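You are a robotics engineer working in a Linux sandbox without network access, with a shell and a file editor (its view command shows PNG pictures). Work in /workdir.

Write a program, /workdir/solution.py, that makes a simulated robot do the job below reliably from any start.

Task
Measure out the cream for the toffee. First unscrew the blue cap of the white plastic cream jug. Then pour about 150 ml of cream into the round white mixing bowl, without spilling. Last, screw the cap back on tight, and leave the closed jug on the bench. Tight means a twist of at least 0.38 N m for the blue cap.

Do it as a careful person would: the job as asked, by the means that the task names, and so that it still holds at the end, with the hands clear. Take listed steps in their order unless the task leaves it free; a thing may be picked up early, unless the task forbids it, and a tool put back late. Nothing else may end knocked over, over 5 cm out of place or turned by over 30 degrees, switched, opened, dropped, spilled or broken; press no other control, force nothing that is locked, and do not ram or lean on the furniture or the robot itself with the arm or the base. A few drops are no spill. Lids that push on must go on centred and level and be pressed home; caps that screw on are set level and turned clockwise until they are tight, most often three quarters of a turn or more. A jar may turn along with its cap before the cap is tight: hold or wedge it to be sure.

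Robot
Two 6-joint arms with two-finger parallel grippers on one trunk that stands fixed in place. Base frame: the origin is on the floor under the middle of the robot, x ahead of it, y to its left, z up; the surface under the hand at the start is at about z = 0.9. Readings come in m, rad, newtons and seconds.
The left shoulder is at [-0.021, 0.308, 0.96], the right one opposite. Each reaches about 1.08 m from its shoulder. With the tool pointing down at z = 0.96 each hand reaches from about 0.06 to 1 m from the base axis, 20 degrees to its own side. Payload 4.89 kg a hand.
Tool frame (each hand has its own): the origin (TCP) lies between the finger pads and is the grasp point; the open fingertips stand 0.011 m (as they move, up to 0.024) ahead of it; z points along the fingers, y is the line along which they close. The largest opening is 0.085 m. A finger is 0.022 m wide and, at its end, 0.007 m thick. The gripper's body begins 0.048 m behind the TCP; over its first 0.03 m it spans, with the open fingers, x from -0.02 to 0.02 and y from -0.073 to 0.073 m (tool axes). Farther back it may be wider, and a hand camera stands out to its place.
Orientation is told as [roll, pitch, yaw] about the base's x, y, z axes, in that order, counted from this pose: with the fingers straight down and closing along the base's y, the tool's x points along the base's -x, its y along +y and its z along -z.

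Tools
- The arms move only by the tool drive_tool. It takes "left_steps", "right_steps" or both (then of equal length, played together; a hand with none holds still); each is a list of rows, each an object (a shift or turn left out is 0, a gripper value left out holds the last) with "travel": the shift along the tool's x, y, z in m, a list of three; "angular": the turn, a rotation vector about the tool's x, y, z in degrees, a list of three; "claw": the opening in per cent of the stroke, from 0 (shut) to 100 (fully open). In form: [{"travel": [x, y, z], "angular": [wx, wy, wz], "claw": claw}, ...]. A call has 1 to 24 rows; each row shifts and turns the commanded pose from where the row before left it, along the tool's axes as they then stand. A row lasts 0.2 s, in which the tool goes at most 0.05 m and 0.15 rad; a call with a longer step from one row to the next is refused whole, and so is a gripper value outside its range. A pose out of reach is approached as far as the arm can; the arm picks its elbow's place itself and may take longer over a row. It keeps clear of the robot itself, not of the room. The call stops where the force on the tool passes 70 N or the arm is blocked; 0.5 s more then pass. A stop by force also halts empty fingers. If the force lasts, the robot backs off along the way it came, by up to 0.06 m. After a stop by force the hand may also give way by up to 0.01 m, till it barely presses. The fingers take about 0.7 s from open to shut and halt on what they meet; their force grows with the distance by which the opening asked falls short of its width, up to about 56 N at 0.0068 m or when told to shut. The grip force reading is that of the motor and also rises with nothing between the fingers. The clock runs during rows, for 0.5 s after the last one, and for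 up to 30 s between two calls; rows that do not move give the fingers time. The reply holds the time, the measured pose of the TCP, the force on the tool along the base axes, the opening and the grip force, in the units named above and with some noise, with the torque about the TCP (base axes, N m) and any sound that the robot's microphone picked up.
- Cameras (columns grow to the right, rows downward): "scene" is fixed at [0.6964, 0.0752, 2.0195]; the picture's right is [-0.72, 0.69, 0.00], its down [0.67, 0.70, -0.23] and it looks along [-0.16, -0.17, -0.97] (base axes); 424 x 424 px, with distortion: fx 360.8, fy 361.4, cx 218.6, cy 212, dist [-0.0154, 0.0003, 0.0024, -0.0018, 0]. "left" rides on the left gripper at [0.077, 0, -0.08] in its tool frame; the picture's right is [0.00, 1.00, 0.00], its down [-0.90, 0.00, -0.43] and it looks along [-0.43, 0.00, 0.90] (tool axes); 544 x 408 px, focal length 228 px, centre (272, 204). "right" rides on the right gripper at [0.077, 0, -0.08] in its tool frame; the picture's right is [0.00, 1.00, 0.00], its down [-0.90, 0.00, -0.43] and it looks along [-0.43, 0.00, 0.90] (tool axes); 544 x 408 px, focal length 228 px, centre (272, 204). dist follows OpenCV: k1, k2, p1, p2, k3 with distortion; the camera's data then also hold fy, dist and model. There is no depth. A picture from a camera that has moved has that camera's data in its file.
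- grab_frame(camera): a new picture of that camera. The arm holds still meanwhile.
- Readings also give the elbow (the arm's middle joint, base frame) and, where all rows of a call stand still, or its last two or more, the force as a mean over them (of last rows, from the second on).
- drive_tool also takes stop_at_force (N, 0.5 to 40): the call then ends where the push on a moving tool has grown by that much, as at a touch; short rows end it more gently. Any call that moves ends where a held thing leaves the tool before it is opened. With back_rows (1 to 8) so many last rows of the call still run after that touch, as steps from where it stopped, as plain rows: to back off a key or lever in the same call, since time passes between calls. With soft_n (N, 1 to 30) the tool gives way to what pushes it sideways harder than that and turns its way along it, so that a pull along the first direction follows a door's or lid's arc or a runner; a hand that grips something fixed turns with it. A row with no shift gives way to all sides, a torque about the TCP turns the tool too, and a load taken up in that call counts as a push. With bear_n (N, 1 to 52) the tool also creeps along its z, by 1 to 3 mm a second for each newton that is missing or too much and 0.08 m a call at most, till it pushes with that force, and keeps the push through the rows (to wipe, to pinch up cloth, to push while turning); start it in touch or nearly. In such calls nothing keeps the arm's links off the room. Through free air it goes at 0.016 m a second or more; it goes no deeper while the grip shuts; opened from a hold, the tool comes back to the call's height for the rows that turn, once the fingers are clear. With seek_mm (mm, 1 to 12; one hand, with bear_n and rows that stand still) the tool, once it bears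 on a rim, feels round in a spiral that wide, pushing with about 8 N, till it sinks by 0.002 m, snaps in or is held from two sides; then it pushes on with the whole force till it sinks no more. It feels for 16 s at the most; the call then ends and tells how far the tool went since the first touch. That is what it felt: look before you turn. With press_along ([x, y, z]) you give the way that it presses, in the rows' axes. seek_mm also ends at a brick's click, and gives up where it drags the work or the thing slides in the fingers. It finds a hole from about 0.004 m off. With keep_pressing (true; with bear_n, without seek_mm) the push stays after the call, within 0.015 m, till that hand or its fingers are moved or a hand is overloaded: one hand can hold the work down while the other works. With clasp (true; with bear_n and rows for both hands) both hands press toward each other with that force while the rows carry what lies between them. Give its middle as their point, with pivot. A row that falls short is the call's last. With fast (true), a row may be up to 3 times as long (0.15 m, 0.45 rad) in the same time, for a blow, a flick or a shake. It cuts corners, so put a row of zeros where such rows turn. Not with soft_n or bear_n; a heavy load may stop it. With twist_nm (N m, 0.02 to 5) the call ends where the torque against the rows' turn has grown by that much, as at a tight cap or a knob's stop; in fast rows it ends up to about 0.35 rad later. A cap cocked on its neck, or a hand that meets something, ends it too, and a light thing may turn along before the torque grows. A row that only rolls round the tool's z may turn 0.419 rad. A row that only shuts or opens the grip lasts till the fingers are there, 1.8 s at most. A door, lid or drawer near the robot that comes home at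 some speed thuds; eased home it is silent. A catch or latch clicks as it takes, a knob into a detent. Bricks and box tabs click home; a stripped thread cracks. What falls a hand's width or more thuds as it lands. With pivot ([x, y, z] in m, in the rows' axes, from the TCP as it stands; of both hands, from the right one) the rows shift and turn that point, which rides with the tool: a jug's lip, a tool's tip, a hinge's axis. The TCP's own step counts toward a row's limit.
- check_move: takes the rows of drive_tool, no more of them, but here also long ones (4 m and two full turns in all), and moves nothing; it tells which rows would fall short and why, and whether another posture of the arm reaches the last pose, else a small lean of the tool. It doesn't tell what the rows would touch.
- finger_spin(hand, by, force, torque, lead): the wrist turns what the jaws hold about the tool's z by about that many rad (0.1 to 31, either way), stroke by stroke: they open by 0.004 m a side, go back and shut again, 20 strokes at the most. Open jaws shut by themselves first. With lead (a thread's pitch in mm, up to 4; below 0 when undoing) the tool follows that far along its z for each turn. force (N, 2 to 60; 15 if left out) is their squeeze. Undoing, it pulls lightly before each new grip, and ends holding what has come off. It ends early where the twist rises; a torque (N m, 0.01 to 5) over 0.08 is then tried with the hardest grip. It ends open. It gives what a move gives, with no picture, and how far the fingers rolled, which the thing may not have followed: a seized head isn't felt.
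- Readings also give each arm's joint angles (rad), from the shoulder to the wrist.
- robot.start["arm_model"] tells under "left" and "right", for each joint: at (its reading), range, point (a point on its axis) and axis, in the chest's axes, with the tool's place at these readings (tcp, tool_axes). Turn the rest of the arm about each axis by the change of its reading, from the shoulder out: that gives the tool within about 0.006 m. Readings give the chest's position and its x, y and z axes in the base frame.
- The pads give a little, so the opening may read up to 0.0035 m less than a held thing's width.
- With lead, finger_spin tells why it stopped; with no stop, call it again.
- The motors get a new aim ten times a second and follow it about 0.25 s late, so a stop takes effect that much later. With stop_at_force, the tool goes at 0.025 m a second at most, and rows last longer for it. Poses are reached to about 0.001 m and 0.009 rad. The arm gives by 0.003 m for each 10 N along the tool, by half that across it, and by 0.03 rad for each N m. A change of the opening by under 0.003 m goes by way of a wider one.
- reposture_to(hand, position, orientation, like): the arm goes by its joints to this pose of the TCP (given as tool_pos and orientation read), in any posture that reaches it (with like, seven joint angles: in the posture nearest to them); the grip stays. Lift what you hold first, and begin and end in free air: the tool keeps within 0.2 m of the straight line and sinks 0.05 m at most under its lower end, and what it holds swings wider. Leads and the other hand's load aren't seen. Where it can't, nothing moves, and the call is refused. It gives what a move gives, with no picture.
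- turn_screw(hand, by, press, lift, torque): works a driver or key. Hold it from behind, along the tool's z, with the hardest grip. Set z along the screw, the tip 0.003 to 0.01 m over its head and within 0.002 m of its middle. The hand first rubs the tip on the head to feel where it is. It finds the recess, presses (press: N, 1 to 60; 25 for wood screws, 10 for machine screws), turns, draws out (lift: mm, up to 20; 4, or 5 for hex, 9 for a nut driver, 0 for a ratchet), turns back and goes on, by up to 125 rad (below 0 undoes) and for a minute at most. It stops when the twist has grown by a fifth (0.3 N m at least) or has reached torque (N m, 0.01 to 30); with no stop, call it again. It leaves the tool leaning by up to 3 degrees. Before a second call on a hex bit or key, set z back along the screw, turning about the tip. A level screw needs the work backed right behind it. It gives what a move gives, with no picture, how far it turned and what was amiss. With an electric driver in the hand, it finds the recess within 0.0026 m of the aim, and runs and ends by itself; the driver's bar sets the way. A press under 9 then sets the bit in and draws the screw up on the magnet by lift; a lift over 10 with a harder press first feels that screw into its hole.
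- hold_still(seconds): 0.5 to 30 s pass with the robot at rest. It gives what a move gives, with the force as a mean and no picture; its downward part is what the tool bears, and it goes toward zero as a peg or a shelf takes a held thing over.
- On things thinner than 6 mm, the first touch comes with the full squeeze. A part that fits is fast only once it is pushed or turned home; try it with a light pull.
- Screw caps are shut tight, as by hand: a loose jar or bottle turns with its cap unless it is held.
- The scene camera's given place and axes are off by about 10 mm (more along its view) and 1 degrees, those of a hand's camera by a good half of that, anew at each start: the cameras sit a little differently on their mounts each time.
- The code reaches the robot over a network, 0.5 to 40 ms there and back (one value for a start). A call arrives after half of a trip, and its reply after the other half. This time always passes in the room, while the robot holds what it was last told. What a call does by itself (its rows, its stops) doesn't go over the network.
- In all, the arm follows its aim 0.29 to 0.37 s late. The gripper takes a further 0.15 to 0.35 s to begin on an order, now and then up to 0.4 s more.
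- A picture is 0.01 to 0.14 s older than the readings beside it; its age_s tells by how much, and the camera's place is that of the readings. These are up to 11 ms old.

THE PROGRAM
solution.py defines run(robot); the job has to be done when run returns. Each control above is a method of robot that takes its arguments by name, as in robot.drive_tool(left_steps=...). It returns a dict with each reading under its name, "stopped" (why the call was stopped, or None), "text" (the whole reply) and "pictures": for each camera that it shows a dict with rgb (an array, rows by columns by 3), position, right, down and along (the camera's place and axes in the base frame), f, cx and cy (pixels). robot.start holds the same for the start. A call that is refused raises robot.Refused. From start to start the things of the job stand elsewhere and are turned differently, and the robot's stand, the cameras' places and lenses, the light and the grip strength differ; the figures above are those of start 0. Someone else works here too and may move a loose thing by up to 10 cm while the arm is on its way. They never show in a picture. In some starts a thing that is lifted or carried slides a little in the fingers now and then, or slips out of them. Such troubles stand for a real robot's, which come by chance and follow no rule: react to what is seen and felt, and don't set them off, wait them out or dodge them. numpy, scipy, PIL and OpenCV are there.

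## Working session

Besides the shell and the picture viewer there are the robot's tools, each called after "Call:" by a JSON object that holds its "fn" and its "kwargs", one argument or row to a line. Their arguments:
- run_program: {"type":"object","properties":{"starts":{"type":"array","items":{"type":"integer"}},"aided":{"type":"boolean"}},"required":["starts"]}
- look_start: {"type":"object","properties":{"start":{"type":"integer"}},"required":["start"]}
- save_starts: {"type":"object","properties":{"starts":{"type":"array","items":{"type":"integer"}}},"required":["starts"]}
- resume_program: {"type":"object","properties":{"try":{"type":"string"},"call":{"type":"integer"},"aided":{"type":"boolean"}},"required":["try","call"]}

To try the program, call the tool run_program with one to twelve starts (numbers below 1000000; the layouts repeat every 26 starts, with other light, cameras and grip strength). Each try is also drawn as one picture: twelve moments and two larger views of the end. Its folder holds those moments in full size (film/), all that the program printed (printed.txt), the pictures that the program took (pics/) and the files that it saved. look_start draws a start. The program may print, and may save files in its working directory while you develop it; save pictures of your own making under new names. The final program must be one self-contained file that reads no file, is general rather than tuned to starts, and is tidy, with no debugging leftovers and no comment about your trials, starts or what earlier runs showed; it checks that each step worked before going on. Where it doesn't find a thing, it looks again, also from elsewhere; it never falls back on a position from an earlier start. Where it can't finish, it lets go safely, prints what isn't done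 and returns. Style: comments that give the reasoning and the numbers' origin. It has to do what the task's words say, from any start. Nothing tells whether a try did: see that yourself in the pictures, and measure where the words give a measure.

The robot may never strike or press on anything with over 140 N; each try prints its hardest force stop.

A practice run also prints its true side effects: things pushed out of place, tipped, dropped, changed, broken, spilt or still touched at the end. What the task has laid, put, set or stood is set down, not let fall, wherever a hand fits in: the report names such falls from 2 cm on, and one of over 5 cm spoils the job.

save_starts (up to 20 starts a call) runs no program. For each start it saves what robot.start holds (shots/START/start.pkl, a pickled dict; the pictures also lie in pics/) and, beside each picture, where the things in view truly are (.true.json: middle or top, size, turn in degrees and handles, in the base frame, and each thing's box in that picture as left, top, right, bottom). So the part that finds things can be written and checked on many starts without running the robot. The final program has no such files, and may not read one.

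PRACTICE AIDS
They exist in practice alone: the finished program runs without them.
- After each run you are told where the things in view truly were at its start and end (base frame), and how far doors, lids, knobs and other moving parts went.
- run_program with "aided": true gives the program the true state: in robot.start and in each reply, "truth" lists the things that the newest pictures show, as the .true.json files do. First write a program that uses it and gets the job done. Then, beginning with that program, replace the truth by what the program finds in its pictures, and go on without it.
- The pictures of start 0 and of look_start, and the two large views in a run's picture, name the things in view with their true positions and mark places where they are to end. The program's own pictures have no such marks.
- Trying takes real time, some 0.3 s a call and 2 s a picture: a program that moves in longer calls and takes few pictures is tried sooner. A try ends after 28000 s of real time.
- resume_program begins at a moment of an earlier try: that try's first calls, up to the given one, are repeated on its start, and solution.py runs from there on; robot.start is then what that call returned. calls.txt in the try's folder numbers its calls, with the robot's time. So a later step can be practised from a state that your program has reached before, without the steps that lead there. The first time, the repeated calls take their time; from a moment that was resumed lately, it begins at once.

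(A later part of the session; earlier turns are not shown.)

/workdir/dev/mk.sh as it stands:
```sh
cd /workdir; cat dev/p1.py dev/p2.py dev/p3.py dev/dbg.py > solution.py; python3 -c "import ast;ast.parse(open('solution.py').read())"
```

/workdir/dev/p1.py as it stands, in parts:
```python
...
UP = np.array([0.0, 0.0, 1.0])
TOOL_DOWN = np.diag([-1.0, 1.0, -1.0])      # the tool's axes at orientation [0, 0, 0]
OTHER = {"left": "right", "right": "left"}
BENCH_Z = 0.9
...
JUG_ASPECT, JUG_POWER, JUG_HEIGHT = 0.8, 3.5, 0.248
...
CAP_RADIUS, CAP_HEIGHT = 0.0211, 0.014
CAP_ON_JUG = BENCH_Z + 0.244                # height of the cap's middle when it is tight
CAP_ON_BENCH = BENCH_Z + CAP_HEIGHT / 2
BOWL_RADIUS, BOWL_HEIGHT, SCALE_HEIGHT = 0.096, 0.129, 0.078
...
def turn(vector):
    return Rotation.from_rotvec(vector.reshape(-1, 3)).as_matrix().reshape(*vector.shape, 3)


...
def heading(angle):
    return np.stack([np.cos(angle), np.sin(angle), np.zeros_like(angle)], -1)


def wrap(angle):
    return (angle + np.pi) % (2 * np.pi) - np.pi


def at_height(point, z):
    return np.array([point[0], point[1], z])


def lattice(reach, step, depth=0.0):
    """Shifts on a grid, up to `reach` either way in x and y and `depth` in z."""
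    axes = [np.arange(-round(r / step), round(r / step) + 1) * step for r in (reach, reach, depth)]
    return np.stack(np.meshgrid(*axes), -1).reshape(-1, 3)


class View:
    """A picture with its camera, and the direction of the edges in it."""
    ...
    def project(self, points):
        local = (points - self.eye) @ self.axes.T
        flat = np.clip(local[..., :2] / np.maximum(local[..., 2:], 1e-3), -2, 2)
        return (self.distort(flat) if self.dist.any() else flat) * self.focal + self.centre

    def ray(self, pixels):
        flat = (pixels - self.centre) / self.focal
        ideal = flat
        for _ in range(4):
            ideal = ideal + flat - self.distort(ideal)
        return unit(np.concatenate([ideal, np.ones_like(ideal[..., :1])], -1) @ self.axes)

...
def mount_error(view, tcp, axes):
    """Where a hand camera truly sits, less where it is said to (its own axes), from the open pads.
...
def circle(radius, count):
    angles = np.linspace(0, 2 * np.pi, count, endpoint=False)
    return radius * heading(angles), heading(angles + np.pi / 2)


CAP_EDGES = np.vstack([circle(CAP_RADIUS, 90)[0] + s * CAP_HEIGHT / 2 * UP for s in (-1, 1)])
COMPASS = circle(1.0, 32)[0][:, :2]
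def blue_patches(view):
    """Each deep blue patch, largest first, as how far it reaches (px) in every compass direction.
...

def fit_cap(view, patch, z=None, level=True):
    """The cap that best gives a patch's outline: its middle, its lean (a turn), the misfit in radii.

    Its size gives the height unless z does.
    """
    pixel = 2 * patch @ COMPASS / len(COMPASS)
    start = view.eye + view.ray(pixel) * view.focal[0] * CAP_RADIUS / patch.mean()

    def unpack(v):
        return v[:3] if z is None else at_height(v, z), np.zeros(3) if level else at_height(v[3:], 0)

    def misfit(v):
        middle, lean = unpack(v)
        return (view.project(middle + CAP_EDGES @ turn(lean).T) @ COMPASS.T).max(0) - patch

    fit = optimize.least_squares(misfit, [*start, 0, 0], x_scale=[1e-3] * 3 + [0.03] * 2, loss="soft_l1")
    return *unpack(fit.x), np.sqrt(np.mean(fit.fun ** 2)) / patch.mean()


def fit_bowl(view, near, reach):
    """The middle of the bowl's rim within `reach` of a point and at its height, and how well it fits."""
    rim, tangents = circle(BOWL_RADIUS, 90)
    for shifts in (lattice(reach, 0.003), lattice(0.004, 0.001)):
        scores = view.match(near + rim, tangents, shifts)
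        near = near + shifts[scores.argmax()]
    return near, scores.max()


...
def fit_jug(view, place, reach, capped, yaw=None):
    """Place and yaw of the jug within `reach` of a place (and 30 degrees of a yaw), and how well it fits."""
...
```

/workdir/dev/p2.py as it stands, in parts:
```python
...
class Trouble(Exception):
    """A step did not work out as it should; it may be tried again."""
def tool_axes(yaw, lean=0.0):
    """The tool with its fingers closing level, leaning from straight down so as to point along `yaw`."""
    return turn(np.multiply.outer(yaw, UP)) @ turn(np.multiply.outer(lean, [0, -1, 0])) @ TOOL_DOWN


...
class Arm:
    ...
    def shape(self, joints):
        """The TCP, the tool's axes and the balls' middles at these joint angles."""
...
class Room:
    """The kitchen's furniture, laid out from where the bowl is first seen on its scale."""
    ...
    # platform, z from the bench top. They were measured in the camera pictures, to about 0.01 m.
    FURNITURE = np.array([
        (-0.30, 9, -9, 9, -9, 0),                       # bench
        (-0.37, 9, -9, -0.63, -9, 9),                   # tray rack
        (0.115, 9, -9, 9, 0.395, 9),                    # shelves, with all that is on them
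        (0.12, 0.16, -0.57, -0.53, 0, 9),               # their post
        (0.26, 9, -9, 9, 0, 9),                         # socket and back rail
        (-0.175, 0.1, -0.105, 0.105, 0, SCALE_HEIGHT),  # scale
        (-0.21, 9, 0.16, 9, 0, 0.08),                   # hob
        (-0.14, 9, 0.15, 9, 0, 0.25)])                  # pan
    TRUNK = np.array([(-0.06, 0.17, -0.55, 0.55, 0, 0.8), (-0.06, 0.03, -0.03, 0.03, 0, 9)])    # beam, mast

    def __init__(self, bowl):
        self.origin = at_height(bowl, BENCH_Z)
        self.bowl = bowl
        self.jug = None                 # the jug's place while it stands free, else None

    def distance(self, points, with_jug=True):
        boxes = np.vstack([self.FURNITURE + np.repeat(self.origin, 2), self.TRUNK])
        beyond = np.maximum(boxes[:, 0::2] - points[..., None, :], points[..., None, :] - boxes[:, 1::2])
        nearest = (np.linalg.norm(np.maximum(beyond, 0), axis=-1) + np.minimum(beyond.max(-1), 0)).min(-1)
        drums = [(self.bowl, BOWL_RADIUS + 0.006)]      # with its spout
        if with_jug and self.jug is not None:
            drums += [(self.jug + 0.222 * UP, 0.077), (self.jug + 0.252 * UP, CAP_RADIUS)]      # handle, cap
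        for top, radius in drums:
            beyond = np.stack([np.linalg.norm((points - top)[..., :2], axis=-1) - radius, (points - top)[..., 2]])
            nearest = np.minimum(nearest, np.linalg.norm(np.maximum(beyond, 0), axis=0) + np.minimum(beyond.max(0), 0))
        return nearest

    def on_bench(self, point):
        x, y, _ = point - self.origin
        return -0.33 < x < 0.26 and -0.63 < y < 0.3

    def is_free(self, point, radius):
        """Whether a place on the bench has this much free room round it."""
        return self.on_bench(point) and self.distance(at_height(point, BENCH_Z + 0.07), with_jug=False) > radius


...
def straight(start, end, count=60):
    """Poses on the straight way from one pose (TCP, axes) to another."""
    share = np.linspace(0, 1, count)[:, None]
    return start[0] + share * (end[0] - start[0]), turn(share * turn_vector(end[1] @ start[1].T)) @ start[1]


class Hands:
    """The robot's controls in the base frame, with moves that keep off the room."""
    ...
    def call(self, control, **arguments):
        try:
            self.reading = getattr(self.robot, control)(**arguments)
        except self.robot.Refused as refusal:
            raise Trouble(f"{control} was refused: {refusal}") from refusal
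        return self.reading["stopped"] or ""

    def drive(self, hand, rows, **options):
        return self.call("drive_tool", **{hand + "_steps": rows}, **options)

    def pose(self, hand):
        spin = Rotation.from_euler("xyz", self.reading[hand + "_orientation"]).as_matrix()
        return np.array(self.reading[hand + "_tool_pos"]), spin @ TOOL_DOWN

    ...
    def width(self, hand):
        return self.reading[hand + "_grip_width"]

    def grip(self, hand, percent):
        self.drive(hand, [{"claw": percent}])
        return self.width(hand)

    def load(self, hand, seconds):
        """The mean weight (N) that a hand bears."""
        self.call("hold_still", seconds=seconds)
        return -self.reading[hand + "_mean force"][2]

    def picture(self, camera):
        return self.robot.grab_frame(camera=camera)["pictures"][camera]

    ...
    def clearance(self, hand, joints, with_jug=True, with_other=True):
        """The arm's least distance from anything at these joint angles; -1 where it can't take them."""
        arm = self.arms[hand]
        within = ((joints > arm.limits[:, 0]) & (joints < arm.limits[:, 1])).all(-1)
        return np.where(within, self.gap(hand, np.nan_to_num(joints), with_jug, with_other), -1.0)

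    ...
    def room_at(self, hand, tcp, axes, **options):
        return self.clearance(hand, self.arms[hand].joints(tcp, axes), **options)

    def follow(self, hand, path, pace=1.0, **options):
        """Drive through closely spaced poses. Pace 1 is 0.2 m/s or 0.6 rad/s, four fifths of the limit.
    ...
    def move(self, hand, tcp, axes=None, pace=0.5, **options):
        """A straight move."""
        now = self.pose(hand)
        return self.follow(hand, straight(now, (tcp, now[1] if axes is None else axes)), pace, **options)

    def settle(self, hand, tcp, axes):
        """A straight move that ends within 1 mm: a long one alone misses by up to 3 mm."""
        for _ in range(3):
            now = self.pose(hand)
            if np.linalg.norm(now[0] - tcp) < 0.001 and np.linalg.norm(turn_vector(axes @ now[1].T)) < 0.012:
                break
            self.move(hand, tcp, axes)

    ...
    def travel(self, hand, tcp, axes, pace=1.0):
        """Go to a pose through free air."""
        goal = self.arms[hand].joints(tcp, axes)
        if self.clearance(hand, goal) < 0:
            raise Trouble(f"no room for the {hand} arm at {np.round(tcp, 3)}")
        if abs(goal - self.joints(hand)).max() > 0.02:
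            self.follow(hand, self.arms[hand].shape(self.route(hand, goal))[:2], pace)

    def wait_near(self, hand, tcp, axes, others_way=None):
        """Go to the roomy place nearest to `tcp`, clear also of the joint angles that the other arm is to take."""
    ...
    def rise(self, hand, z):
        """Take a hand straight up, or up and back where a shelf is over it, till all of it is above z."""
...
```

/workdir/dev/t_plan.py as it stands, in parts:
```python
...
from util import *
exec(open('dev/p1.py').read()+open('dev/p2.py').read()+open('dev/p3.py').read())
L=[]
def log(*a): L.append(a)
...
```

```bash
cd /workdir; python3 - <<'E'
s=open('dev/p1.py').read()
old=s[s.index("def fit_cap"):s.index("def fit_bowl")]
new='''def fit_cap(view, patch, z=None, level=True):
    """The cap that best gives a patch's outline: its middle, its lean (a turn), the misfit in radii.

    Its size tells how far away it is. So does a known height z, but only from above; so that is
    not imposed but weighed in, a millimetre as two pixels.
    """
    pixel = 2 * patch @ COMPASS / len(COMPASS)
    start = view.eye + view.ray(pixel) * view.focal[0] * CAP_RADIUS / patch.mean()

    def unpack(v):
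        return v[:3], np.zeros(3) if level else at_height(v[3:], 0)

    def misfit(v):
        middle, lean = unpack(v)
        outline = (view.project(middle + CAP_EDGES @ turn(lean).T) @ COMPASS.T).max(0)
        return np.append(outline - patch, 0 if z is None else 2000 * (middle[2] - z))

    fit = optimize.least_squares(misfit, [*start, 0, 0], x_scale=[1e-3] * 3 + [0.03] * 2)
    return *unpack(fit.x), np.sqrt(np.mean(fit.fun ** 2)) / patch.mean()


'''
s=s.replace(old,new)
open('dev/p1.py','w').write(s)
s=open('dev/p2.py').read()
s=s.replace('''        (-0.21, 9, 0.16, 9, 0, 0.08),                   # hob
        (-0.14, 9, 0.15, 9, 0, 0.25)])                  # pan
''','''        (-0.21, 9, 0.16, 9, 0, 0.08)])                  # hob
    PAN_TOP, PAN_RADIUS = (0.02, 0.32, 0.215), 0.17     # with its handles
''')
s=s.replace('''        drums = [(self.bowl, BOWL_RADIUS + 0.006)]      # with its spout
''','''        drums = [(self.origin + self.PAN_TOP, self.PAN_RADIUS), (self.bowl, BOWL_RADIUS + 0.006)]   # with its spout
''')
open('dev/p2.py','w').write(s)
E
cat > dev/p3.py <<'E'


# ---------------------------------------------------------------- pouring

WANTED_ML = 150
NEWTONS_PER_ML = 0.00981        # cream is as dense as water to within 1 %
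EMPTY_JUG_NEWTONS = 0.5
# The tilt at which cream reaches the lip, by the millilitres in the jug; worked out from its shape.
FILL_ML, BRIM_DEGREES = [329, 538, 749, 963, 1200, 1327, 1410], [92, 88, 84, 80, 75, 70, 60]
ML_PER_DEGREE = 53              # the slope of that table
LIP = np.array([0.0, 0.014, JUG_HEIGHT])


class Gauge:
    """How much cream has left the jug, told from its weight at the wrist.

    A mean over T seconds is good to 0.12 N / sqrt(T), or 9 ml for 2 s: too rough to stop on. So a
    particle filter ties the weighings together by how a jug pours: the surplus that stands above
    the lip runs off with a time constant of some 9 s. That gives the amount to about 5 ml.
    """

    COUNT, NOISE = 6000, 0.12

    def __init__(self, hands, seconds):
        self.hands, self.random = hands, np.random.default_rng(0)
        self.full = self.random.normal(hands.load("left", seconds), self.NOISE / np.sqrt(seconds), self.COUNT)
        self.lag = np.exp(self.random.uniform(np.log(4), np.log(16), self.COUNT))
        self.poured, self.surplus = np.zeros(self.COUNT), np.zeros(self.COUNT)
        self.time = hands.reading["t"]

    def amount(self):
        return self.poured.mean()

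    def flow(self):
        return np.mean(np.maximum(self.surplus, 0) / self.lag)

    def brim(self):
        left = (self.full.mean() - EMPTY_JUG_NEWTONS) / NEWTONS_PER_ML - self.amount()
        return np.interp(left, FILL_ML, BRIM_DEGREES)

    def begin(self):
        """The hand is at the brim's tilt; the jug, sagging in the pads, lags it by an unknown angle."""
        self.surplus = ML_PER_DEGREE * self.random.uniform(-17, 4, self.COUNT)
        self.time = self.hands.reading["t"]

    def tipped(self, degrees):
        self.surplus += self.random.normal(ML_PER_DEGREE * degrees, 8, self.COUNT)

    def weigh(self, seconds):
        weight = self.hands.load("left", seconds)
        if weight < 3:
            raise Trouble("the jug has left the hand")
        elapsed, self.time = self.hands.reading["t"] - self.time, self.hands.reading["t"]
        # One guess in a hundred allows for the jug having just turned in the fingers.
        self.surplus += self.random.normal(0, np.where(self.random.random(self.COUNT) < 0.01, 150, 3))
        midway, gone = (np.maximum(self.surplus, 0) * (1 - np.exp(-t / self.lag))
                        for t in (elapsed - seconds / 2, elapsed))
        misfit = (self.full - NEWTONS_PER_ML * (self.poured + midway) - weight) ** 2 * seconds / self.NOISE ** 2
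        odds = np.cumsum(np.exp((misfit.min() - misfit) / 2))
        kept = np.searchsorted(odds / odds[-1], (np.arange(self.COUNT) + 0.5) / self.COUNT)
        self.full, self.lag = self.full[kept], self.lag[kept] * self.random.lognormal(0, 0.03, self.COUNT)
        self.poured, self.surplus = (self.poured + gone)[kept], (self.surplus - gone)[kept]
        log("weigh", seconds, (self.full.mean() - weight) / NEWTONS_PER_ML, "est", self.amount(), self.poured.std(), "surplus", np.percentile(self.surplus, [25, 75]), "lag", self.lag.mean(), self.full.mean())


class Pourer:
    """The left hand with the open jug in it, steered by the jug's lip."""

    LIFT = 0.03 * UP

    def __init__(self, hands, place, yaw):
        self.hands, self.yaw = hands, yaw
        tcp, axes = hands.pose("left")
        self.lip = place + turn(yaw * UP) @ LIP
        self.pivot = (self.lip - tcp) @ axes        # the lip in the tool frame
        self.grip = turn(-yaw * UP) @ axes          # the tool's axes in the jug's frame
        self.way = straight((tcp + self.LIFT, axes), (tcp + self.LIFT, axes), 1)
        hands.move("left", tcp + self.LIFT, pace=0.2)

    def plan(self, tilt):
        """Lay out the way to the bowl, arriving at this tilt (degrees), with the yaw that leaves most room.

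        The jug tips as it goes, which keeps it low and the wrist under the shelf. The lip ends short
        of the bowl's middle, as the stream leaps ahead, and as low as the fingers clear the rim.
        """
        bowl, best = self.hands.room.bowl, -np.inf
        for yaw in np.radians([-10, 0, -20, 10, -30, -40]):
            lips = bowl + [(-0.025, -0.2, 0.09), (0, -0.1, 0.095), (0, -0.03, 0.085)] @ turn(yaw * UP).T
            stations = np.column_stack([[self.lip + self.LIFT, *lips], [self.yaw, (self.yaw + 2 * yaw) / 3, yaw, yaw],
                                        -np.radians([0, tilt / 2, tilt - 6, tilt])])
            steps = np.vstack([np.linspace(a, b, 15) for a, b in zip(stations, stations[1:])])
            axes = Rotation.from_euler("ZX", steps[:, 3:]).as_matrix() @ self.grip
            way = steps[:, :3] - axes @ self.pivot, axes
            gap = min(self.hands.room_at("left", *way, with_jug=False).min(), 0.003)
            if gap > best:
                best, chosen = gap, way
        if best < -0.01:        # the model has the fingers open, 0.013 further out than they are
            raise Trouble("there is no room to pour")
        log("pour plan", best, chosen[0][-1])
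        return chosen

    def go_to_bowl(self, tilt):
        self.way = self.plan(tilt)
        self.hands.follow("left", self.way, pace=0.5)

    def follow_bowl(self, tilt):
        """Hop to where the bowl now is, high enough for all of the jug to clear its rim."""
        way, hop = self.plan(tilt), 0.07 * UP
        self.hands.move("left", self.way[0][-1] + hop, pace=0.3)
        for height in (hop, 0):
            self.hands.move("left", way[0][-1] + height, way[1][-1], pace=0.3)
        self.way = way

    def tip(self, degrees):
        count = int(abs(degrees) // 3) + 1
        rows = [{"angular": (-self.grip[0] * degrees / count).tolist()}] * count
        stop = self.hands.drive("left", rows, pivot=self.pivot.tolist())
        if stop:
            raise Trouble(stop)

    def trickle(self, gauge):
        """Keep a thin stream running, thinner toward the end, till the gauge tells the wanted amount."""
        for _ in range(50):
            gauge.weigh(2)
            missing = WANTED_ML - gauge.amount()
            if missing < 1 + 1.7 * gauge.flow():        # it runs on for half a weighing and the tip back
                return
            # A surplus of 55 ml makes 6 ml a second. Going by the upper quartile errs toward too little.
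            degrees = min((min(missing + 10, 55) - np.percentile(gauge.surplus, 75)) / ML_PER_DEGREE, 1)
            if not -0.5 < degrees < 0.15:
                self.tip(degrees)
                gauge.tipped(degrees)
        raise Trouble("the cream does not run")

    def measure_out(self, gauge):
        """Pour, stop the stream, weigh at leisure, and top up if it is short."""
        gauge.begin()
        for _ in range(4):
            self.trickle(gauge)
            self.tip(-4)
            gauge.tipped(-4)
            gauge.weigh(15)
            if gauge.amount() > WANTED_ML - 6:
                return

    def come_back(self):
        """Back along the way from wherever the hand is on it."""
        (tcps, axes), now = self.way, self.hands.pose("left")
        i = (np.linalg.norm(tcps - now[0], axis=1) + 0.1 * np.linalg.norm(axes - now[1], axis=(1, 2))).argmin()
        self.hands.follow("left", (np.array([now[0], *tcps[i::-1]]), np.array([now[1], *axes[i::-1]])), pace=0.5)


# ---------------------------------------------------------------- the job

# The jug is worked on to the right of the scale, clear of shelf and rack, with its handle turned
# away from the left hand. Its body is wider than the jaws, so that hand takes it by the waist; a
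# roll of the wrist then tips it to the left, over the bowl.
WORK_SPOT, WORK_YAW = np.array([-0.12, -0.30, 0.0]), np.radians(-25)
WAIST, WAIST_LEAN = 0.177 * UP, np.radians(70)
WAIST_WIDTH, CAP_WIDTH, NECK_WIDTH = 0.059, 0.043, 0.027
CREAM_Z = BENCH_Z + 0.057               # the jug's centre of mass, with about a litre in it
TOP_GRIP_Z = CAP_ON_JUG + 0.005         # the fingertips just clear the handle
HOVER_Z = CAP_ON_JUG + 0.085            # from here the hand's camera sees the whole jug, past a held cap
OVER_JUG = tool_axes(WORK_YAW + np.pi / 2)      # the camera to the side, from where the handle shows best
# Where a hand waits and looks over the bench: x, y, z from the foot of the scale, yaw, lean.
LOOKOUTS = {"left": [(-0.22, 0.08, 0.42, 0.0, 0.4), (-0.3, 0.0, 0.45, -0.7, 0.5)],
            "right": [(-0.33, -0.4, 0.42, 0.0, 0.3), (-0.15, -0.3, 0.45, 0.5, 0.0), (-0.2, -0.42, 0.35, 0.3, 0.7)]}
CAP_WAITS = np.array([-0.17, -0.42, 0.36])      # clear of the tipped jug, in sight of the bowl


class Job:
    def __init__(self, robot):
        self.hands = Hands(robot)
        self.room = None
        self.place = self.yaw = None    # the jug, as last seen; None once that can't be trusted
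        self.capped = True              # whether the cap sits on the jug
        self.tight_z = None             # the cap's height before it was undone, as the right camera makes it
        self.gauge = None
        self.poured = False

    # ------------------------------------------------------------ looking

    def survey(self):
        """Find the bowl, and with it the furniture; true up the cameras."""
        hands = self.hands
        for hand in OTHER:
            error, score = mount_error(View(hands.picture(hand)), *hands.pose(hand))
            log("mount", hand, error, score)
            if score > 0.3:
                hands.camera_error[hand] = error
        ahead = np.array([0.6, 0.05, BENCH_Z + SCALE_HEIGHT + BOWL_HEIGHT])
        for camera in ("scene", "left", "right"):
            rough, score = fit_bowl(hands.view(camera), ahead, 0.35)
            if score > 0.5:
                break
        else:
            hands.move("left", hands.pose("left")[0] + [-0.02, 0.04, 0.0])      # uncovers more, sees anew
            raise Trouble("the bowl is not to be seen")
        self.room = hands.room = Room(rough)
        # The scene camera's tilt makes up to 0.035 m on the bench; a hand's camera is nearer, and so better.
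        for hand, lookout in (("left", 0), ("left", 1), ("right", 1)):
            self.park(hand, lookout)
            rim, score = fit_bowl(hands.view(hand), rough, 0.06)
            if score > 0.5:
                scene = hands.view("scene")
                rough, score = fit_bowl(scene, rim, 0.06)
                if score > 0.45:
                    hands.camera_error["scene"] += scene.axes @ (rim - rough)
                self.room = hands.room = Room(rim)
                log("bowl", rim, rough, score)
                return
        raise Trouble("the cameras don't agree on the bowl")

    def park(self, hand, lookout=0, others_way=None):
        *offset, yaw, lean = LOOKOUTS[hand][lookout]
        self.hands.wait_near(hand, self.room.origin + offset, tool_axes(yaw, lean), others_way)

    def search(self, name, spot):
        """Apply `spot` to pictures from one place after another till it finds the thing."""
        found = spot(self.hands.view("scene"))
        for hand, lookout in (("right", 0), ("right", 1), ("right", 2), ("left", 1), ("left", 0)):
            if found is not None:
                break
            self.park(hand, lookout)
            found = spot(self.hands.view("scene"))
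            if found is None:
                found = spot(self.hands.view(hand))
        if found is None:
            raise Trouble(f"the {name} is not to be seen")
        return found

    def spot_cap(self, view, z, misfit=0.19):
        """The cap's middle, if it shows at this height. The label's blue band misfits by 0.2 and more."""
        fits = [fit_cap(view, patch, z) for patch in blue_patches(view)]
        log("spot_cap", [(f[0], round(f[2], 3)) for f in fits])
        fits = [fit for fit in fits if fit[2] < misfit and self.room.on_bench(fit[0])]
        return min(fits, key=lambda fit: fit[2])[0] if fits else None

    def spot_jug(self, view):
        """The jug's place and yaw: by its cap, or, while it is open, by its outline anywhere on the free bench."""
        if self.capped:
            cap = self.spot_cap(view, CAP_ON_JUG)
            fits = [] if cap is None else [fit_jug(view, cap, 0.012, True)]
        else:
            cells = [cell for cell in self.room.origin + lattice(0.6, 0.1) if self.room.is_free(cell, 0.0)]
            fits = [fit_jug(view, cell, 0.05, False) for cell in cells]
            fits = [fit for fit in fits if self.room.is_free(fit[0], 0.02)]
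        best = max(fits, key=lambda fit: fit[2], default=(None, None, 0))
        log("spot_jug", *best, np.array(sorted(f[2] for f in fits)[-5:]))
        return best[:2] if best[2] > 0.42 else None

    def check_jug(self, hand, yaw=None):
        """Measure the jug from close by, to 2 mm, and see that nobody has moved it away."""
        view = self.hands.view(hand)
        near = self.spot_cap(view, CAP_ON_JUG, 0.08) if self.capped else self.place
        if near is not None:
            place, yaw, score = fit_jug(view, near, 0.008 if self.capped else 0.032, self.capped, yaw)
            log("check_jug", near, place, np.degrees(yaw), score, "was", self.place, np.degrees(self.yaw))
            if self.capped:
                place = at_height(near, BENCH_Z)
            if score > 0.33 and np.linalg.norm(place - self.place) < 0.035:
                self.place, self.yaw, self.room.jug = place, yaw, place
                return
        raise Trouble("the jug is not where it was")

    def check_bowl(self):
        """Find the bowl again; tells whether it has been moved."""
        for camera in ("scene", "right", "left"):
            rim, score = fit_bowl(self.hands.view(camera), self.room.bowl, 0.12)
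            log("check_bowl", camera, rim, score)
            if score > 0.45:
                moved = np.linalg.norm(rim - self.room.bowl) > 0.015
                if moved:
                    self.room.bowl = rim
                return moved
        raise Trouble("the bowl is not to be seen")

    def measure_cap(self, level):
        """The middle and the lean of the cap before the right hand's camera."""
        view = self.hands.view("right")
        fits = [fit_cap(view, patch, level=level) for patch in blue_patches(view)]
        middle, lean, misfit = min(fits, key=lambda fit: fit[2], default=(None, None, 1))
        log("measure_cap", middle, lean, misfit)
        if misfit > 0.06:
            raise Trouble("the cap is not to be seen")
        return middle, lean

    def holds(self, hand, width):
        return abs(self.hands.width(hand) - width) < 0.007

    # ------------------------------------------------------------ handling the jug

    def carry_way(self, share):
        """Points on the way of the jug's top to the work spot: first away from the scale, then along it."""
        share = share[:, None]
        shift = self.room.origin + WORK_SPOT - self.place
        return at_height(self.place, TOP_GRIP_Z) + shift * np.hstack([share ** 2, 1 - (1 - share) ** 2, share])

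    def plan_carry(self):
        """A grip on the jug's top: hand, yaw from the handle, lean, the turn it can give the jug, joint angles.

        By the shelf or the rack only a leaning hand fits, and the whole turn may take a second grip.
        """
        needed = wrap(WORK_YAW - self.yaw)
        # The cap is round, but the open neck has to be taken across its flat sides.
        yaws = self.yaw + np.radians(np.arange(0, 360, 15 if self.capped else 180))
        yaw, lean, part = (a.reshape(-1, 1) for a in np.meshgrid(yaws, np.radians([0, 20, 35, 50, 65]), [1, 0.5, 0]))
        share, back = np.array([0, *np.linspace(0, 1, 7), 1]), np.array([0.08] + [0] * 7 + [0.08])
        axes = tool_axes(yaw + part * needed * share, lean)
        tcps = self.carry_way(share) - back[:, None] * axes[..., 2]
        plans = []
        for hand in ("right", "left") if self.capped else ("left",):
            joints = self.hands.arms[hand].joints(tcps, axes)
            gap = self.hands.clearance(hand, joints, with_jug=False, with_other=False).min(1)
            gap[abs(np.diff(joints, axis=1)).max((1, 2)) > 2] = -1      # the wrist would pass its end
            # In order of weight: room to spare, getting done with one grip, the right hand, an upright hand.
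            cost = (1000 * (gap < 0.008) + 100 * np.maximum(0.03 - gap, 0) + 0.5 * (hand == "left")
                    + (0.5 * (1 - part) * abs(needed) + 0.5 * lean)[:, 0]
                    + 0.05 * np.nan_to_num(abs(joints[:, 0] - self.hands.joints(hand))).max(1))
            i = cost.argmin()
            plans.append((cost[i], hand, yaw[i, 0] - self.yaw, lean[i, 0], part[i, 0] * needed, joints[i]))
            log("plan", hand, cost[i], gap[i], np.degrees(plans[-1][2:5]))
        if min(plans)[0] > 1000:
            raise Trouble("there is no room to take hold of the jug")
        return min(plans)[1:]

    def carry_jug(self):
        """Take the jug by its top toward the work spot."""
        hands = self.hands
        hand, across, lean, spin, joints = self.plan_carry()
        self.park(OTHER[hand], others_way=joints)
        axes = tool_axes(self.yaw + across, lean)
        hands.travel(hand, at_height(self.place, TOP_GRIP_Z) - 0.08 * axes[:, 2], axes)
        self.check_jug(hand, self.yaw)
        if not self.capped:
            axes = tool_axes(self.yaw + across, lean)
        top = at_height(self.place, TOP_GRIP_Z)
        self.reach(hand, top, axes, 0.045 * axes[:, 2])
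        self.take(hand, CAP_WIDTH if self.capped else NECK_WIDTH)
        lift = 0.02 * UP        # low over the bench, but with room to slide a little in the fingers
        hands.move(hand, top + lift, pace=0.2)
        share = np.linspace(0, 1, 40)
        hands.follow(hand, (self.carry_way(share) + lift, turn(share[:, None] * spin * UP) @ axes), pace=0.7)
        self.set_down(hand, TOP_GRIP_Z - CREAM_Z)
        tcp, axes = hands.pose(hand)
        self.place = self.room.jug = at_height(tcp, BENCH_Z)
        self.yaw = wrap(self.yaw + spin)
        hands.move(hand, tcp - 0.08 * axes[:, 2])

    def reach(self, hand, tcp, axes, approach):
        """Bring open fingers round a thing, feeling for a touch over the last stretch."""
        self.hands.move(hand, tcp - approach, axes)
        if self.hands.move(hand, tcp, axes, stop_at_force=3):
            self.hands.move(hand, tcp - approach, axes, pace=0.2)
            raise Trouble(f"the {hand} hand met something on its way in")
        self.hands.settle(hand, tcp, axes)

    def take(self, hand, width):
        self.hands.grip(hand, 0)
        if not self.holds(hand, width):
            raise Trouble(f"the {hand} hand shut to {self.hands.width(hand):.3f} m instead of {width} m")

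    def set_down(self, hand, hang):
        """Stand the jug on the bench and let go. Its centre of mass is `hang` under the TCP."""
        hands = self.hands
        weights, torques = zip(*[(hands.load(hand, 0.5), hands.reading[hand + "_wrist_torque"]) for _ in range(4)])
        weight = np.mean(weights)
        if weight > 3:
            # A jug that has turned in the fingers pulls at the wrist like a pendulum; that tells its lean.
            tcp, axes = hands.pose(hand)
            lean = np.clip(at_height(np.mean(torques, 0), 0) / (weight * hang), -0.25, 0.25)
            log("set_down", weight, np.degrees(lean))
            if np.linalg.norm(lean) > 0.02:
                hands.move(hand, tcp, turn(lean) @ axes)
            if not hands.move(hand, tcp - 0.05 * UP, pace=0.07, stop_at_force=0.75 * weight):
                raise Trouble("the bench was not felt under the jug")
        hands.grip(hand, 100)

    def hover(self):
        self.hands.travel("right", at_height(self.place, HOVER_Z), OVER_JUG)
        self.check_jug("right")

    def at_work_spot(self):
        return np.linalg.norm(self.place - self.room.origin - WORK_SPOT) < 0.035 and abs(self.yaw - WORK_YAW) < 0.25

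    def hold_jug(self):
        """Get the jug to the work spot and into the left hand, with the right hand over it."""
        if self.holds("left", WAIST_WIDTH):
            return
        if self.place is None:
            self.place, self.yaw = self.search("jug", self.spot_jug)
            self.room.jug = self.place
        for _ in range(5):
            if self.at_work_spot():
                if np.linalg.norm(self.hands.pose("left")[0] - at_height(self.place, HOVER_Z)) < 0.12:
                    self.park("left")
                self.hover()
                if self.at_work_spot():
                    break
            self.carry_jug()
        else:
            raise Trouble("the jug could not be brought to the work spot")
        self.hands.travel("left", self.place + WAIST - 0.11 * heading(self.yaw), tool_axes(self.yaw, WAIST_LEAN))
        self.check_jug("right", self.yaw)
        self.reach("left", self.place + WAIST, tool_axes(self.yaw, WAIST_LEAN), 0.065 * heading(self.yaw))
        self.take("left", WAIST_WIDTH)
        self.check_jug("right", self.yaw)

    # ------------------------------------------------------------ handling the cap

    def spin_cap(self, **how):
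        """Turn the cap on the jug till finger_spin stops; gives why, and how far the fingers rolled."""
        self.reach("right", at_height(self.place, TOP_GRIP_Z + 0.002), OVER_JUG, -0.025 * UP)
        rolled = 0.0
        for _ in range(3):
            stop = self.hands.call("finger_spin", hand="right", **how)
            rolled += self.hands.reading.get("fingers rolled", 0.0)
            if stop:
                break
        return stop, rolled

    def seat_cap(self):
        """Set the held cap level on the neck, and let go of it."""
        hands = self.hands
        middle, lean = self.measure_cap(level=False)
        tcp, axes = hands.pose("right")
        # The picture tells the lean to about 0.06 rad; more than that is a cap that turned in the fingers.
        righting = turn(-lean) if np.linalg.norm(lean) > 0.08 else np.eye(3)
        # Started in its thread, the cap sits 0.003 m higher than tight; caught on the rim, 0.011 m or more.
        seated, axes = at_height(self.place, CAP_ON_JUG + 0.003) + righting @ (tcp - middle), righting @ axes
        hands.settle("right", seated + 0.02 * UP, axes)
        hands.move("right", seated - 0.008 * UP, axes, pace=0.04, stop_at_force=4)
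        log("touch", hands.pose("right")[0] - seated)
        if hands.pose("right")[0][2] > seated[2] + 0.003:
            hands.drive("right", [{}] * 3, bear_n=8, seek_mm=6)
            log("seek", hands.pose("right")[0] - seated)
        if abs(hands.pose("right")[0][2] - seated[2] + 0.001) > 0.005:
            raise Trouble("the cap did not find the neck")
        hands.grip("right", 100)
        self.capped = True
        hands.move("right", at_height(self.place, HOVER_Z), OVER_JUG)
        self.check_jug("right", self.yaw)

    def over_bench(self, point):
        """Take the right hand over a point on the bench, turned so that it has most room to go down."""
        hands = self.hands
        axes = tool_axes(np.radians(np.arange(-165, 180, 15)))
        gaps = np.min([hands.room_at("right", at_height(point, BENCH_Z + z), axes) for z in (0.06, 0.12)], 0)
        axes = axes[np.argmax(np.minimum(gaps, 0.04) - 0.001 * axes[:, 0, 0])]
        hands.travel("right", at_height(point, BENCH_Z + 0.12), axes)
        return axes

    def fetch_cap(self):
        """Pick the cap up from the bench, if it has left the hand."""
        hands = self.hands
        if self.capped or self.holds("right", CAP_WIDTH):
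            return
        hands.grip("right", 100)
        if self.place is None:
            self.place, self.yaw = self.search("jug", self.spot_jug)
            self.room.jug = self.place
        axes = self.over_bench(self.search("cap", lambda view: self.spot_cap(view, CAP_ON_BENCH)))
        cap = self.spot_cap(hands.view("right"), CAP_ON_BENCH, 0.08)
        if cap is None or np.linalg.norm((cap - hands.pose("right")[0])[:2]) > 0.04:
            raise Trouble("the cap is not where it was")
        # The fingertips run 0.024 m ahead of the TCP as they shut.
        self.reach("right", at_height(cap, BENCH_Z + 0.025), axes, -0.02 * UP)
        self.take("right", CAP_WIDTH)
        hands.move("right", at_height(cap, BENCH_Z + 0.12))
        hands.wait_near("right", self.room.origin + CAP_WAITS, OVER_JUG)

    def lay_cap_down(self):
        if self.capped or not self.holds("right", CAP_WIDTH):
            return
        if self.place is None:
            self.place, self.yaw = self.search("jug", self.spot_jug)
            self.room.jug = self.place
        spots = self.room.origin + WORK_SPOT + circle(0.14, 12)[0]
        self.over_bench(spots[self.hands.room_at("right", spots + 0.1 * UP, TOOL_DOWN).argmax()])
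        self.hands.move("right", self.hands.pose("right")[0] - 0.12 * UP, stop_at_force=4)
        self.hands.grip("right", 100)

    # ------------------------------------------------------------ the steps

    def unscrew(self):
        hands = self.hands
        if not self.capped:
            return
        self.hold_jug()
        if self.tight_z is None:
            self.tight_z = self.measure_cap(level=True)[0][2]
        stop, _ = self.spin_cap(by=-12, force=50, torque=1.5, lead=-3)
        if "come off" not in stop:
            raise Trouble(f"the cap did not come off: {stop}")
        tcp = hands.pose("right")[0]
        self.capped = False
        if hands.move("right", tcp + 0.02 * UP, stop_at_force=8):
            self.capped = True
            raise Trouble("the cap still hangs on its thread")
        hands.move("right", at_height(tcp, HOVER_Z))

    def pour(self):
        hands = self.hands
        if self.poured:
            return
        self.fetch_cap()
        self.hold_jug()
        hands.wait_near("right", self.room.origin + CAP_WAITS, OVER_JUG)
        self.check_bowl()
        pourer = Pourer(hands, self.place, self.yaw)
        try:
            if hands.load("left", 0.5) < 3:
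                raise Trouble("the jug did not come up with the hand")
            self.gauge = self.gauge or Gauge(hands, 20)
            # On the way the cream stays 12 degrees under the lip, more than a slide in the fingers makes.
            pourer.go_to_bowl(self.gauge.brim() - 12)
            if self.check_bowl():
                pourer.follow_bowl(self.gauge.brim() - 12)
            pourer.tip(11)
            pourer.measure_out(self.gauge)
            self.poured = True
        finally:
            if self.holds("left", WAIST_WIDTH):
                pourer.come_back()
                # The jug has turned in the pads; let go, it stands plumb again for the cap.
                self.set_down("left", BENCH_Z + WAIST[2] - CREAM_Z)
                hands.move("left", hands.pose("left")[0] - 0.11 * heading(self.yaw), pace=0.3)

    def screw_on(self):
        hands = self.hands
        self.fetch_cap()
        self.hold_jug()
        if not self.capped:
            self.seat_cap()
        # Half as much again as the 0.38 N m asked for: the wrist's reading is good to 0.02 N m.
        stop, rolled = self.spin_cap(by=14, force=30, torque=0.6, lead=3)
        if "rose to the torque" not in stop:
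            raise Trouble(f"the cap did not come tight: {stop}")
        hands.grip("right", 100)
        hands.move("right", at_height(self.place, HOVER_Z))
        self.hover()
        # A cocked cap is tight as well, but early and high. Three quarters of a turn sink it by 0.003 m.
        high = self.measure_cap(level=True)[0][2] - self.tight_z
        log("TIGHT", rolled, high)
        if high > (0.003 if rolled > np.pi else 0.0015):
            self.unscrew()
            raise Trouble("the cap went on crooked")

    def stand_back(self):
        """Let go of the jug and take both hands out of the way; a cap that is off stays in the hand."""
        if self.room is None:
            return
        self.place = None
        for hand in ("right", "left"):
            if self.hands.width(hand) < 0.08 and (hand == "left" or self.capped or not self.holds(hand, CAP_WIDTH)):
                self.hands.grip(hand, 100)
        for hand in ("right", "left"):
            self.hands.rise(hand, BENCH_Z + JUG_HEIGHT + 0.04)
            self.park(hand)

    def attempt(self, step, tries=8):
        """Run a step; after any trouble stand back and go at it afresh. Tells whether it was done."""
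        for again in range(tries):
            try:
                if again:
                    self.stand_back()
                step()
                return True
            except Trouble as trouble:
                print(f"{step.__name__}: {trouble}")
        return False


def run(robot):
    job = Job(robot)
    opened = job.attempt(job.survey) and job.attempt(job.unscrew)
    if opened:
        job.attempt(job.pour)
    closed = opened and job.attempt(job.screw_on)       # an opened jug is closed even if nothing was poured
    job.attempt(job.lay_cap_down, tries=3)
    clear = job.attempt(job.stand_back, tries=2)
    amount = job.gauge.amount() if job.gauge else 0.0
    for done, step in ((opened, "unscrewing the cap"), (job.poured and abs(amount - WANTED_ML) < 20, "pouring 150 ml"),
                       (closed, "screwing the cap on tight"), (clear, "taking the hands clear")):
        if not done:
            print("Not done:", step)
    print(f"Poured {amount:.0f} ml of cream, by weight.")
E
sh dev/mk.sh; sed -i 's/J.holds=lambda h,w:.*/J.holds=lambda h,w:sys._getframe(1).f_code.co_name=="take"/' dev/t_plan.py
(for i in $(seq 1 6); do sleep 60; top -bn1 | head -12 | tail -6; done > /tmp/top.txt 2>&1 &)
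```

```text
(no output)
```

Call:
{"fn": "run_program", "kwargs": {
  "starts": [23],
  "aided": true
}}

```text
start 23: the program ran to its end; ended at 327 s after 150 calls; force stops 0; side effects: none; picture: runs/015_start23/film.png
truly, at the start (base frame, m): cream jug middle [0.566, -0.24, 1.024], turned 163.0 degrees; white mixing bowl middle [0.642, 0.172, 1.042], turned 180.0 degrees; blue cap middle [0.576, -0.243, 1.144], turned 163.0 degrees; pin magnet middle [0.762, 0.102, 1.316], turned 0.0 degrees; bench scale tare key middle [0.5, 0.101, 0.939], slid to -0.0 (shut 0.0, open 0.002); bench scale power key middle [0.5, 0.241, 0.939], slid to -0.0 (shut 0.0, open 0.002); round cake tin middle [0.435, -0.612, 1.183], turned -140.0 degrees
truly, at the end (base frame, m): cream jug middle [0.556, -0.134, 1.024], turned -28.0 degrees; white mixing bowl middle [0.642, 0.172, 1.042], turned -180.0 degrees; blue cap middle [0.546, -0.129, 1.144], turned -129.0 degrees; pin magnet middle [0.762, 0.102, 1.316], turned 0.0 degrees; butter piece middle [0.619, 0.451, 1.059], turned -168.0 degrees; hob power key middle [0.487, 0.387, 0.964], slid to -0.0 (shut 0.0, open 0.002); bench scale power key middle [0.5, 0.241, 0.939], slid to -0.0 (shut 0.0, open 0.002); hob plus key middle [0.487, 0.435, 0.964], slid to -0.0 (shut 0.0, open 0.002); butter piece middle [0.68, 0.445, 1.063], turned -162.0 degrees; bench scale tare key middle [0.5, 0.101, 0.939], slid to -0.0 (shut 0.0, open 0.002); round cake tin middle [0.435, -0.612, 1.183], turned -140.0 degrees; butter piece middle [0.61, 0.538, 1.066], turned -180.0 degrees; bench scale middle [0.603, 0.172, 0.939], turned -90.0 degrees; hob minus key middle [0.487, 0.473, 0.964], slid to -0.0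 (shut 0.0, open 0.002); butter piece middle [0.672, 0.503, 1.058], turned -166.0 degrees; fluted cutter middle [0.865, 0.115, 1.35], turned -180.0 degrees
truly, parts that move: bench scale tare key slides from 0 (shut) to 2 (open) mm: -0 at the start, -0 to -0 on the way, -0 at the end; bench scale power key slides from 0 (shut) to 2 (open) mm: -0 at the start, -0 to -0 on the way, -0 at the end; hob power key slides from 0 (shut) to 2 (open) mm: -0 at the start, -0 to -0 on the way, -0 at the end; hob plus key slides from 0 (shut) to 2 (open) mm: -0 at the start, -0 to -0 on the way, -0 at the end; hob minus key slides from 0 (shut) to 2 (open) mm: -0 at the start, -0 to -0 on the way, -0 at the end
29 ] lag 9.960 10.399
[232] weigh 15 147.746 est 148.983 3.537 surplus [-207.732 -190.488] lag 9.338 10.399
[243] set_down 8.848 [-2.8332  0.9444  0.    ]
[247]   STOP drive_tool stopped in row 12 (left hand): the force on the tool changed by as much as was asked; the commanded pose now l 
[252]     true cream jug [0.558, -0.134, 1.024] -28.000 0
[252]     true blue cap [0.549, -0.131, 1.223] 142.000 0
[252] check_jug [ 0.5492 -0.1317  0.9   ] [ 0.5477 -0.1297  0.9   ] -27.000 0.701 was [ 0.5492 -0.1317  0.9   ] -27.000
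[257]     true cream jug [0.558, -0.134, 1.024] -28.000 0
[257]     true blue cap [0.549, -0.131, 1.223] 142.000 0
[257] check_jug [ 0.5477 -0.1297  0.9   ] [ 0.5472 -0.1287  0.9   ] -26.000 0.691 was [ 0.5477 -0.1297  0.9   ] -27.000
[266]     true cream jug [0.557, -0.134, 1.024] -28.000 0
[266]     true blue cap [0.549, -0.131, 1.223] 142.000 0
[266] check_jug [ 0.5472 -0.1287  0.9   ] [ 0.5467 -0.1302  0.9   ] -25.000 0.594 was [ 0.5472 -0.1287  0.9   ] -26.000
[266]     true cream jug [0.557, -0.134, 1.024] -28.000 0
[266]     true blue cap [0.549, -0.131, 1.223] 142.000 0
[266] measure_cap [ 0.5491 -0.1303  1.2217] [0.0586 0.0078 0.    ] 0.030
[271]   STOP drive_tool stopped in row 13 (right hand): the force on the tool changed by as much as was asked; the commanded pose now  
[271] touch [-0.0004  0.0008  0.0062]
[276]   STOP drive_tool stopped in row 3 (right hand): it sank and bears again, or is held from two sides; the commanded pose is now t 
[276] seek [ 0.0008  0.0021 -0.0021]
[279]     true cream jug [0.557, -0.134, 1.024] -28.000 0
[279]     true blue cap [0.547, -0.129, 1.147] 142.000 0
[279] spot_cap [(array([ 0.5471, -0.1271,  1.1444]), np.float64(0.024))]
[279] check_jug [ 0.5471 -0.1271  1.1444] [ 0.5476 -0.1271  0.9   ] -28.000 0.604 was [ 0.5467 -0.1302  0.9   ] -25.000
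[312]   STOP finger_spin the twist at the wrist rose to the torque asked for 4.363
[317]     true cream jug [0.556, -0.134, 1.024] -28.000 0
[317]     true blue cap [0.546, -0.129, 1.144] -129.000 0
[317] spot_cap [(array([ 0.5456, -0.1279,  1.1438]), np.float64(0.021))]
[317] check_jug [ 0.5456 -0.1279  1.1438] [ 0.5456 -0.1289  0.9   ] -27.000 0.581 was [ 0.5471 -0.1271  0.9   ] -28.000
[317]     true cream jug [0.556, -0.134, 1.024] -28.000 0
[317]     true blue cap [0.546, -0.129, 1.144] -129.000 0
[317] measure_cap [ 0.5458 -0.1277  1.1429] [0. 0. 0.] 0.019
[317] TIGHT 4.363 0.000
Poured 149 ml of cream, by weight.
[327] END real 974.817 cpu 9.694
```

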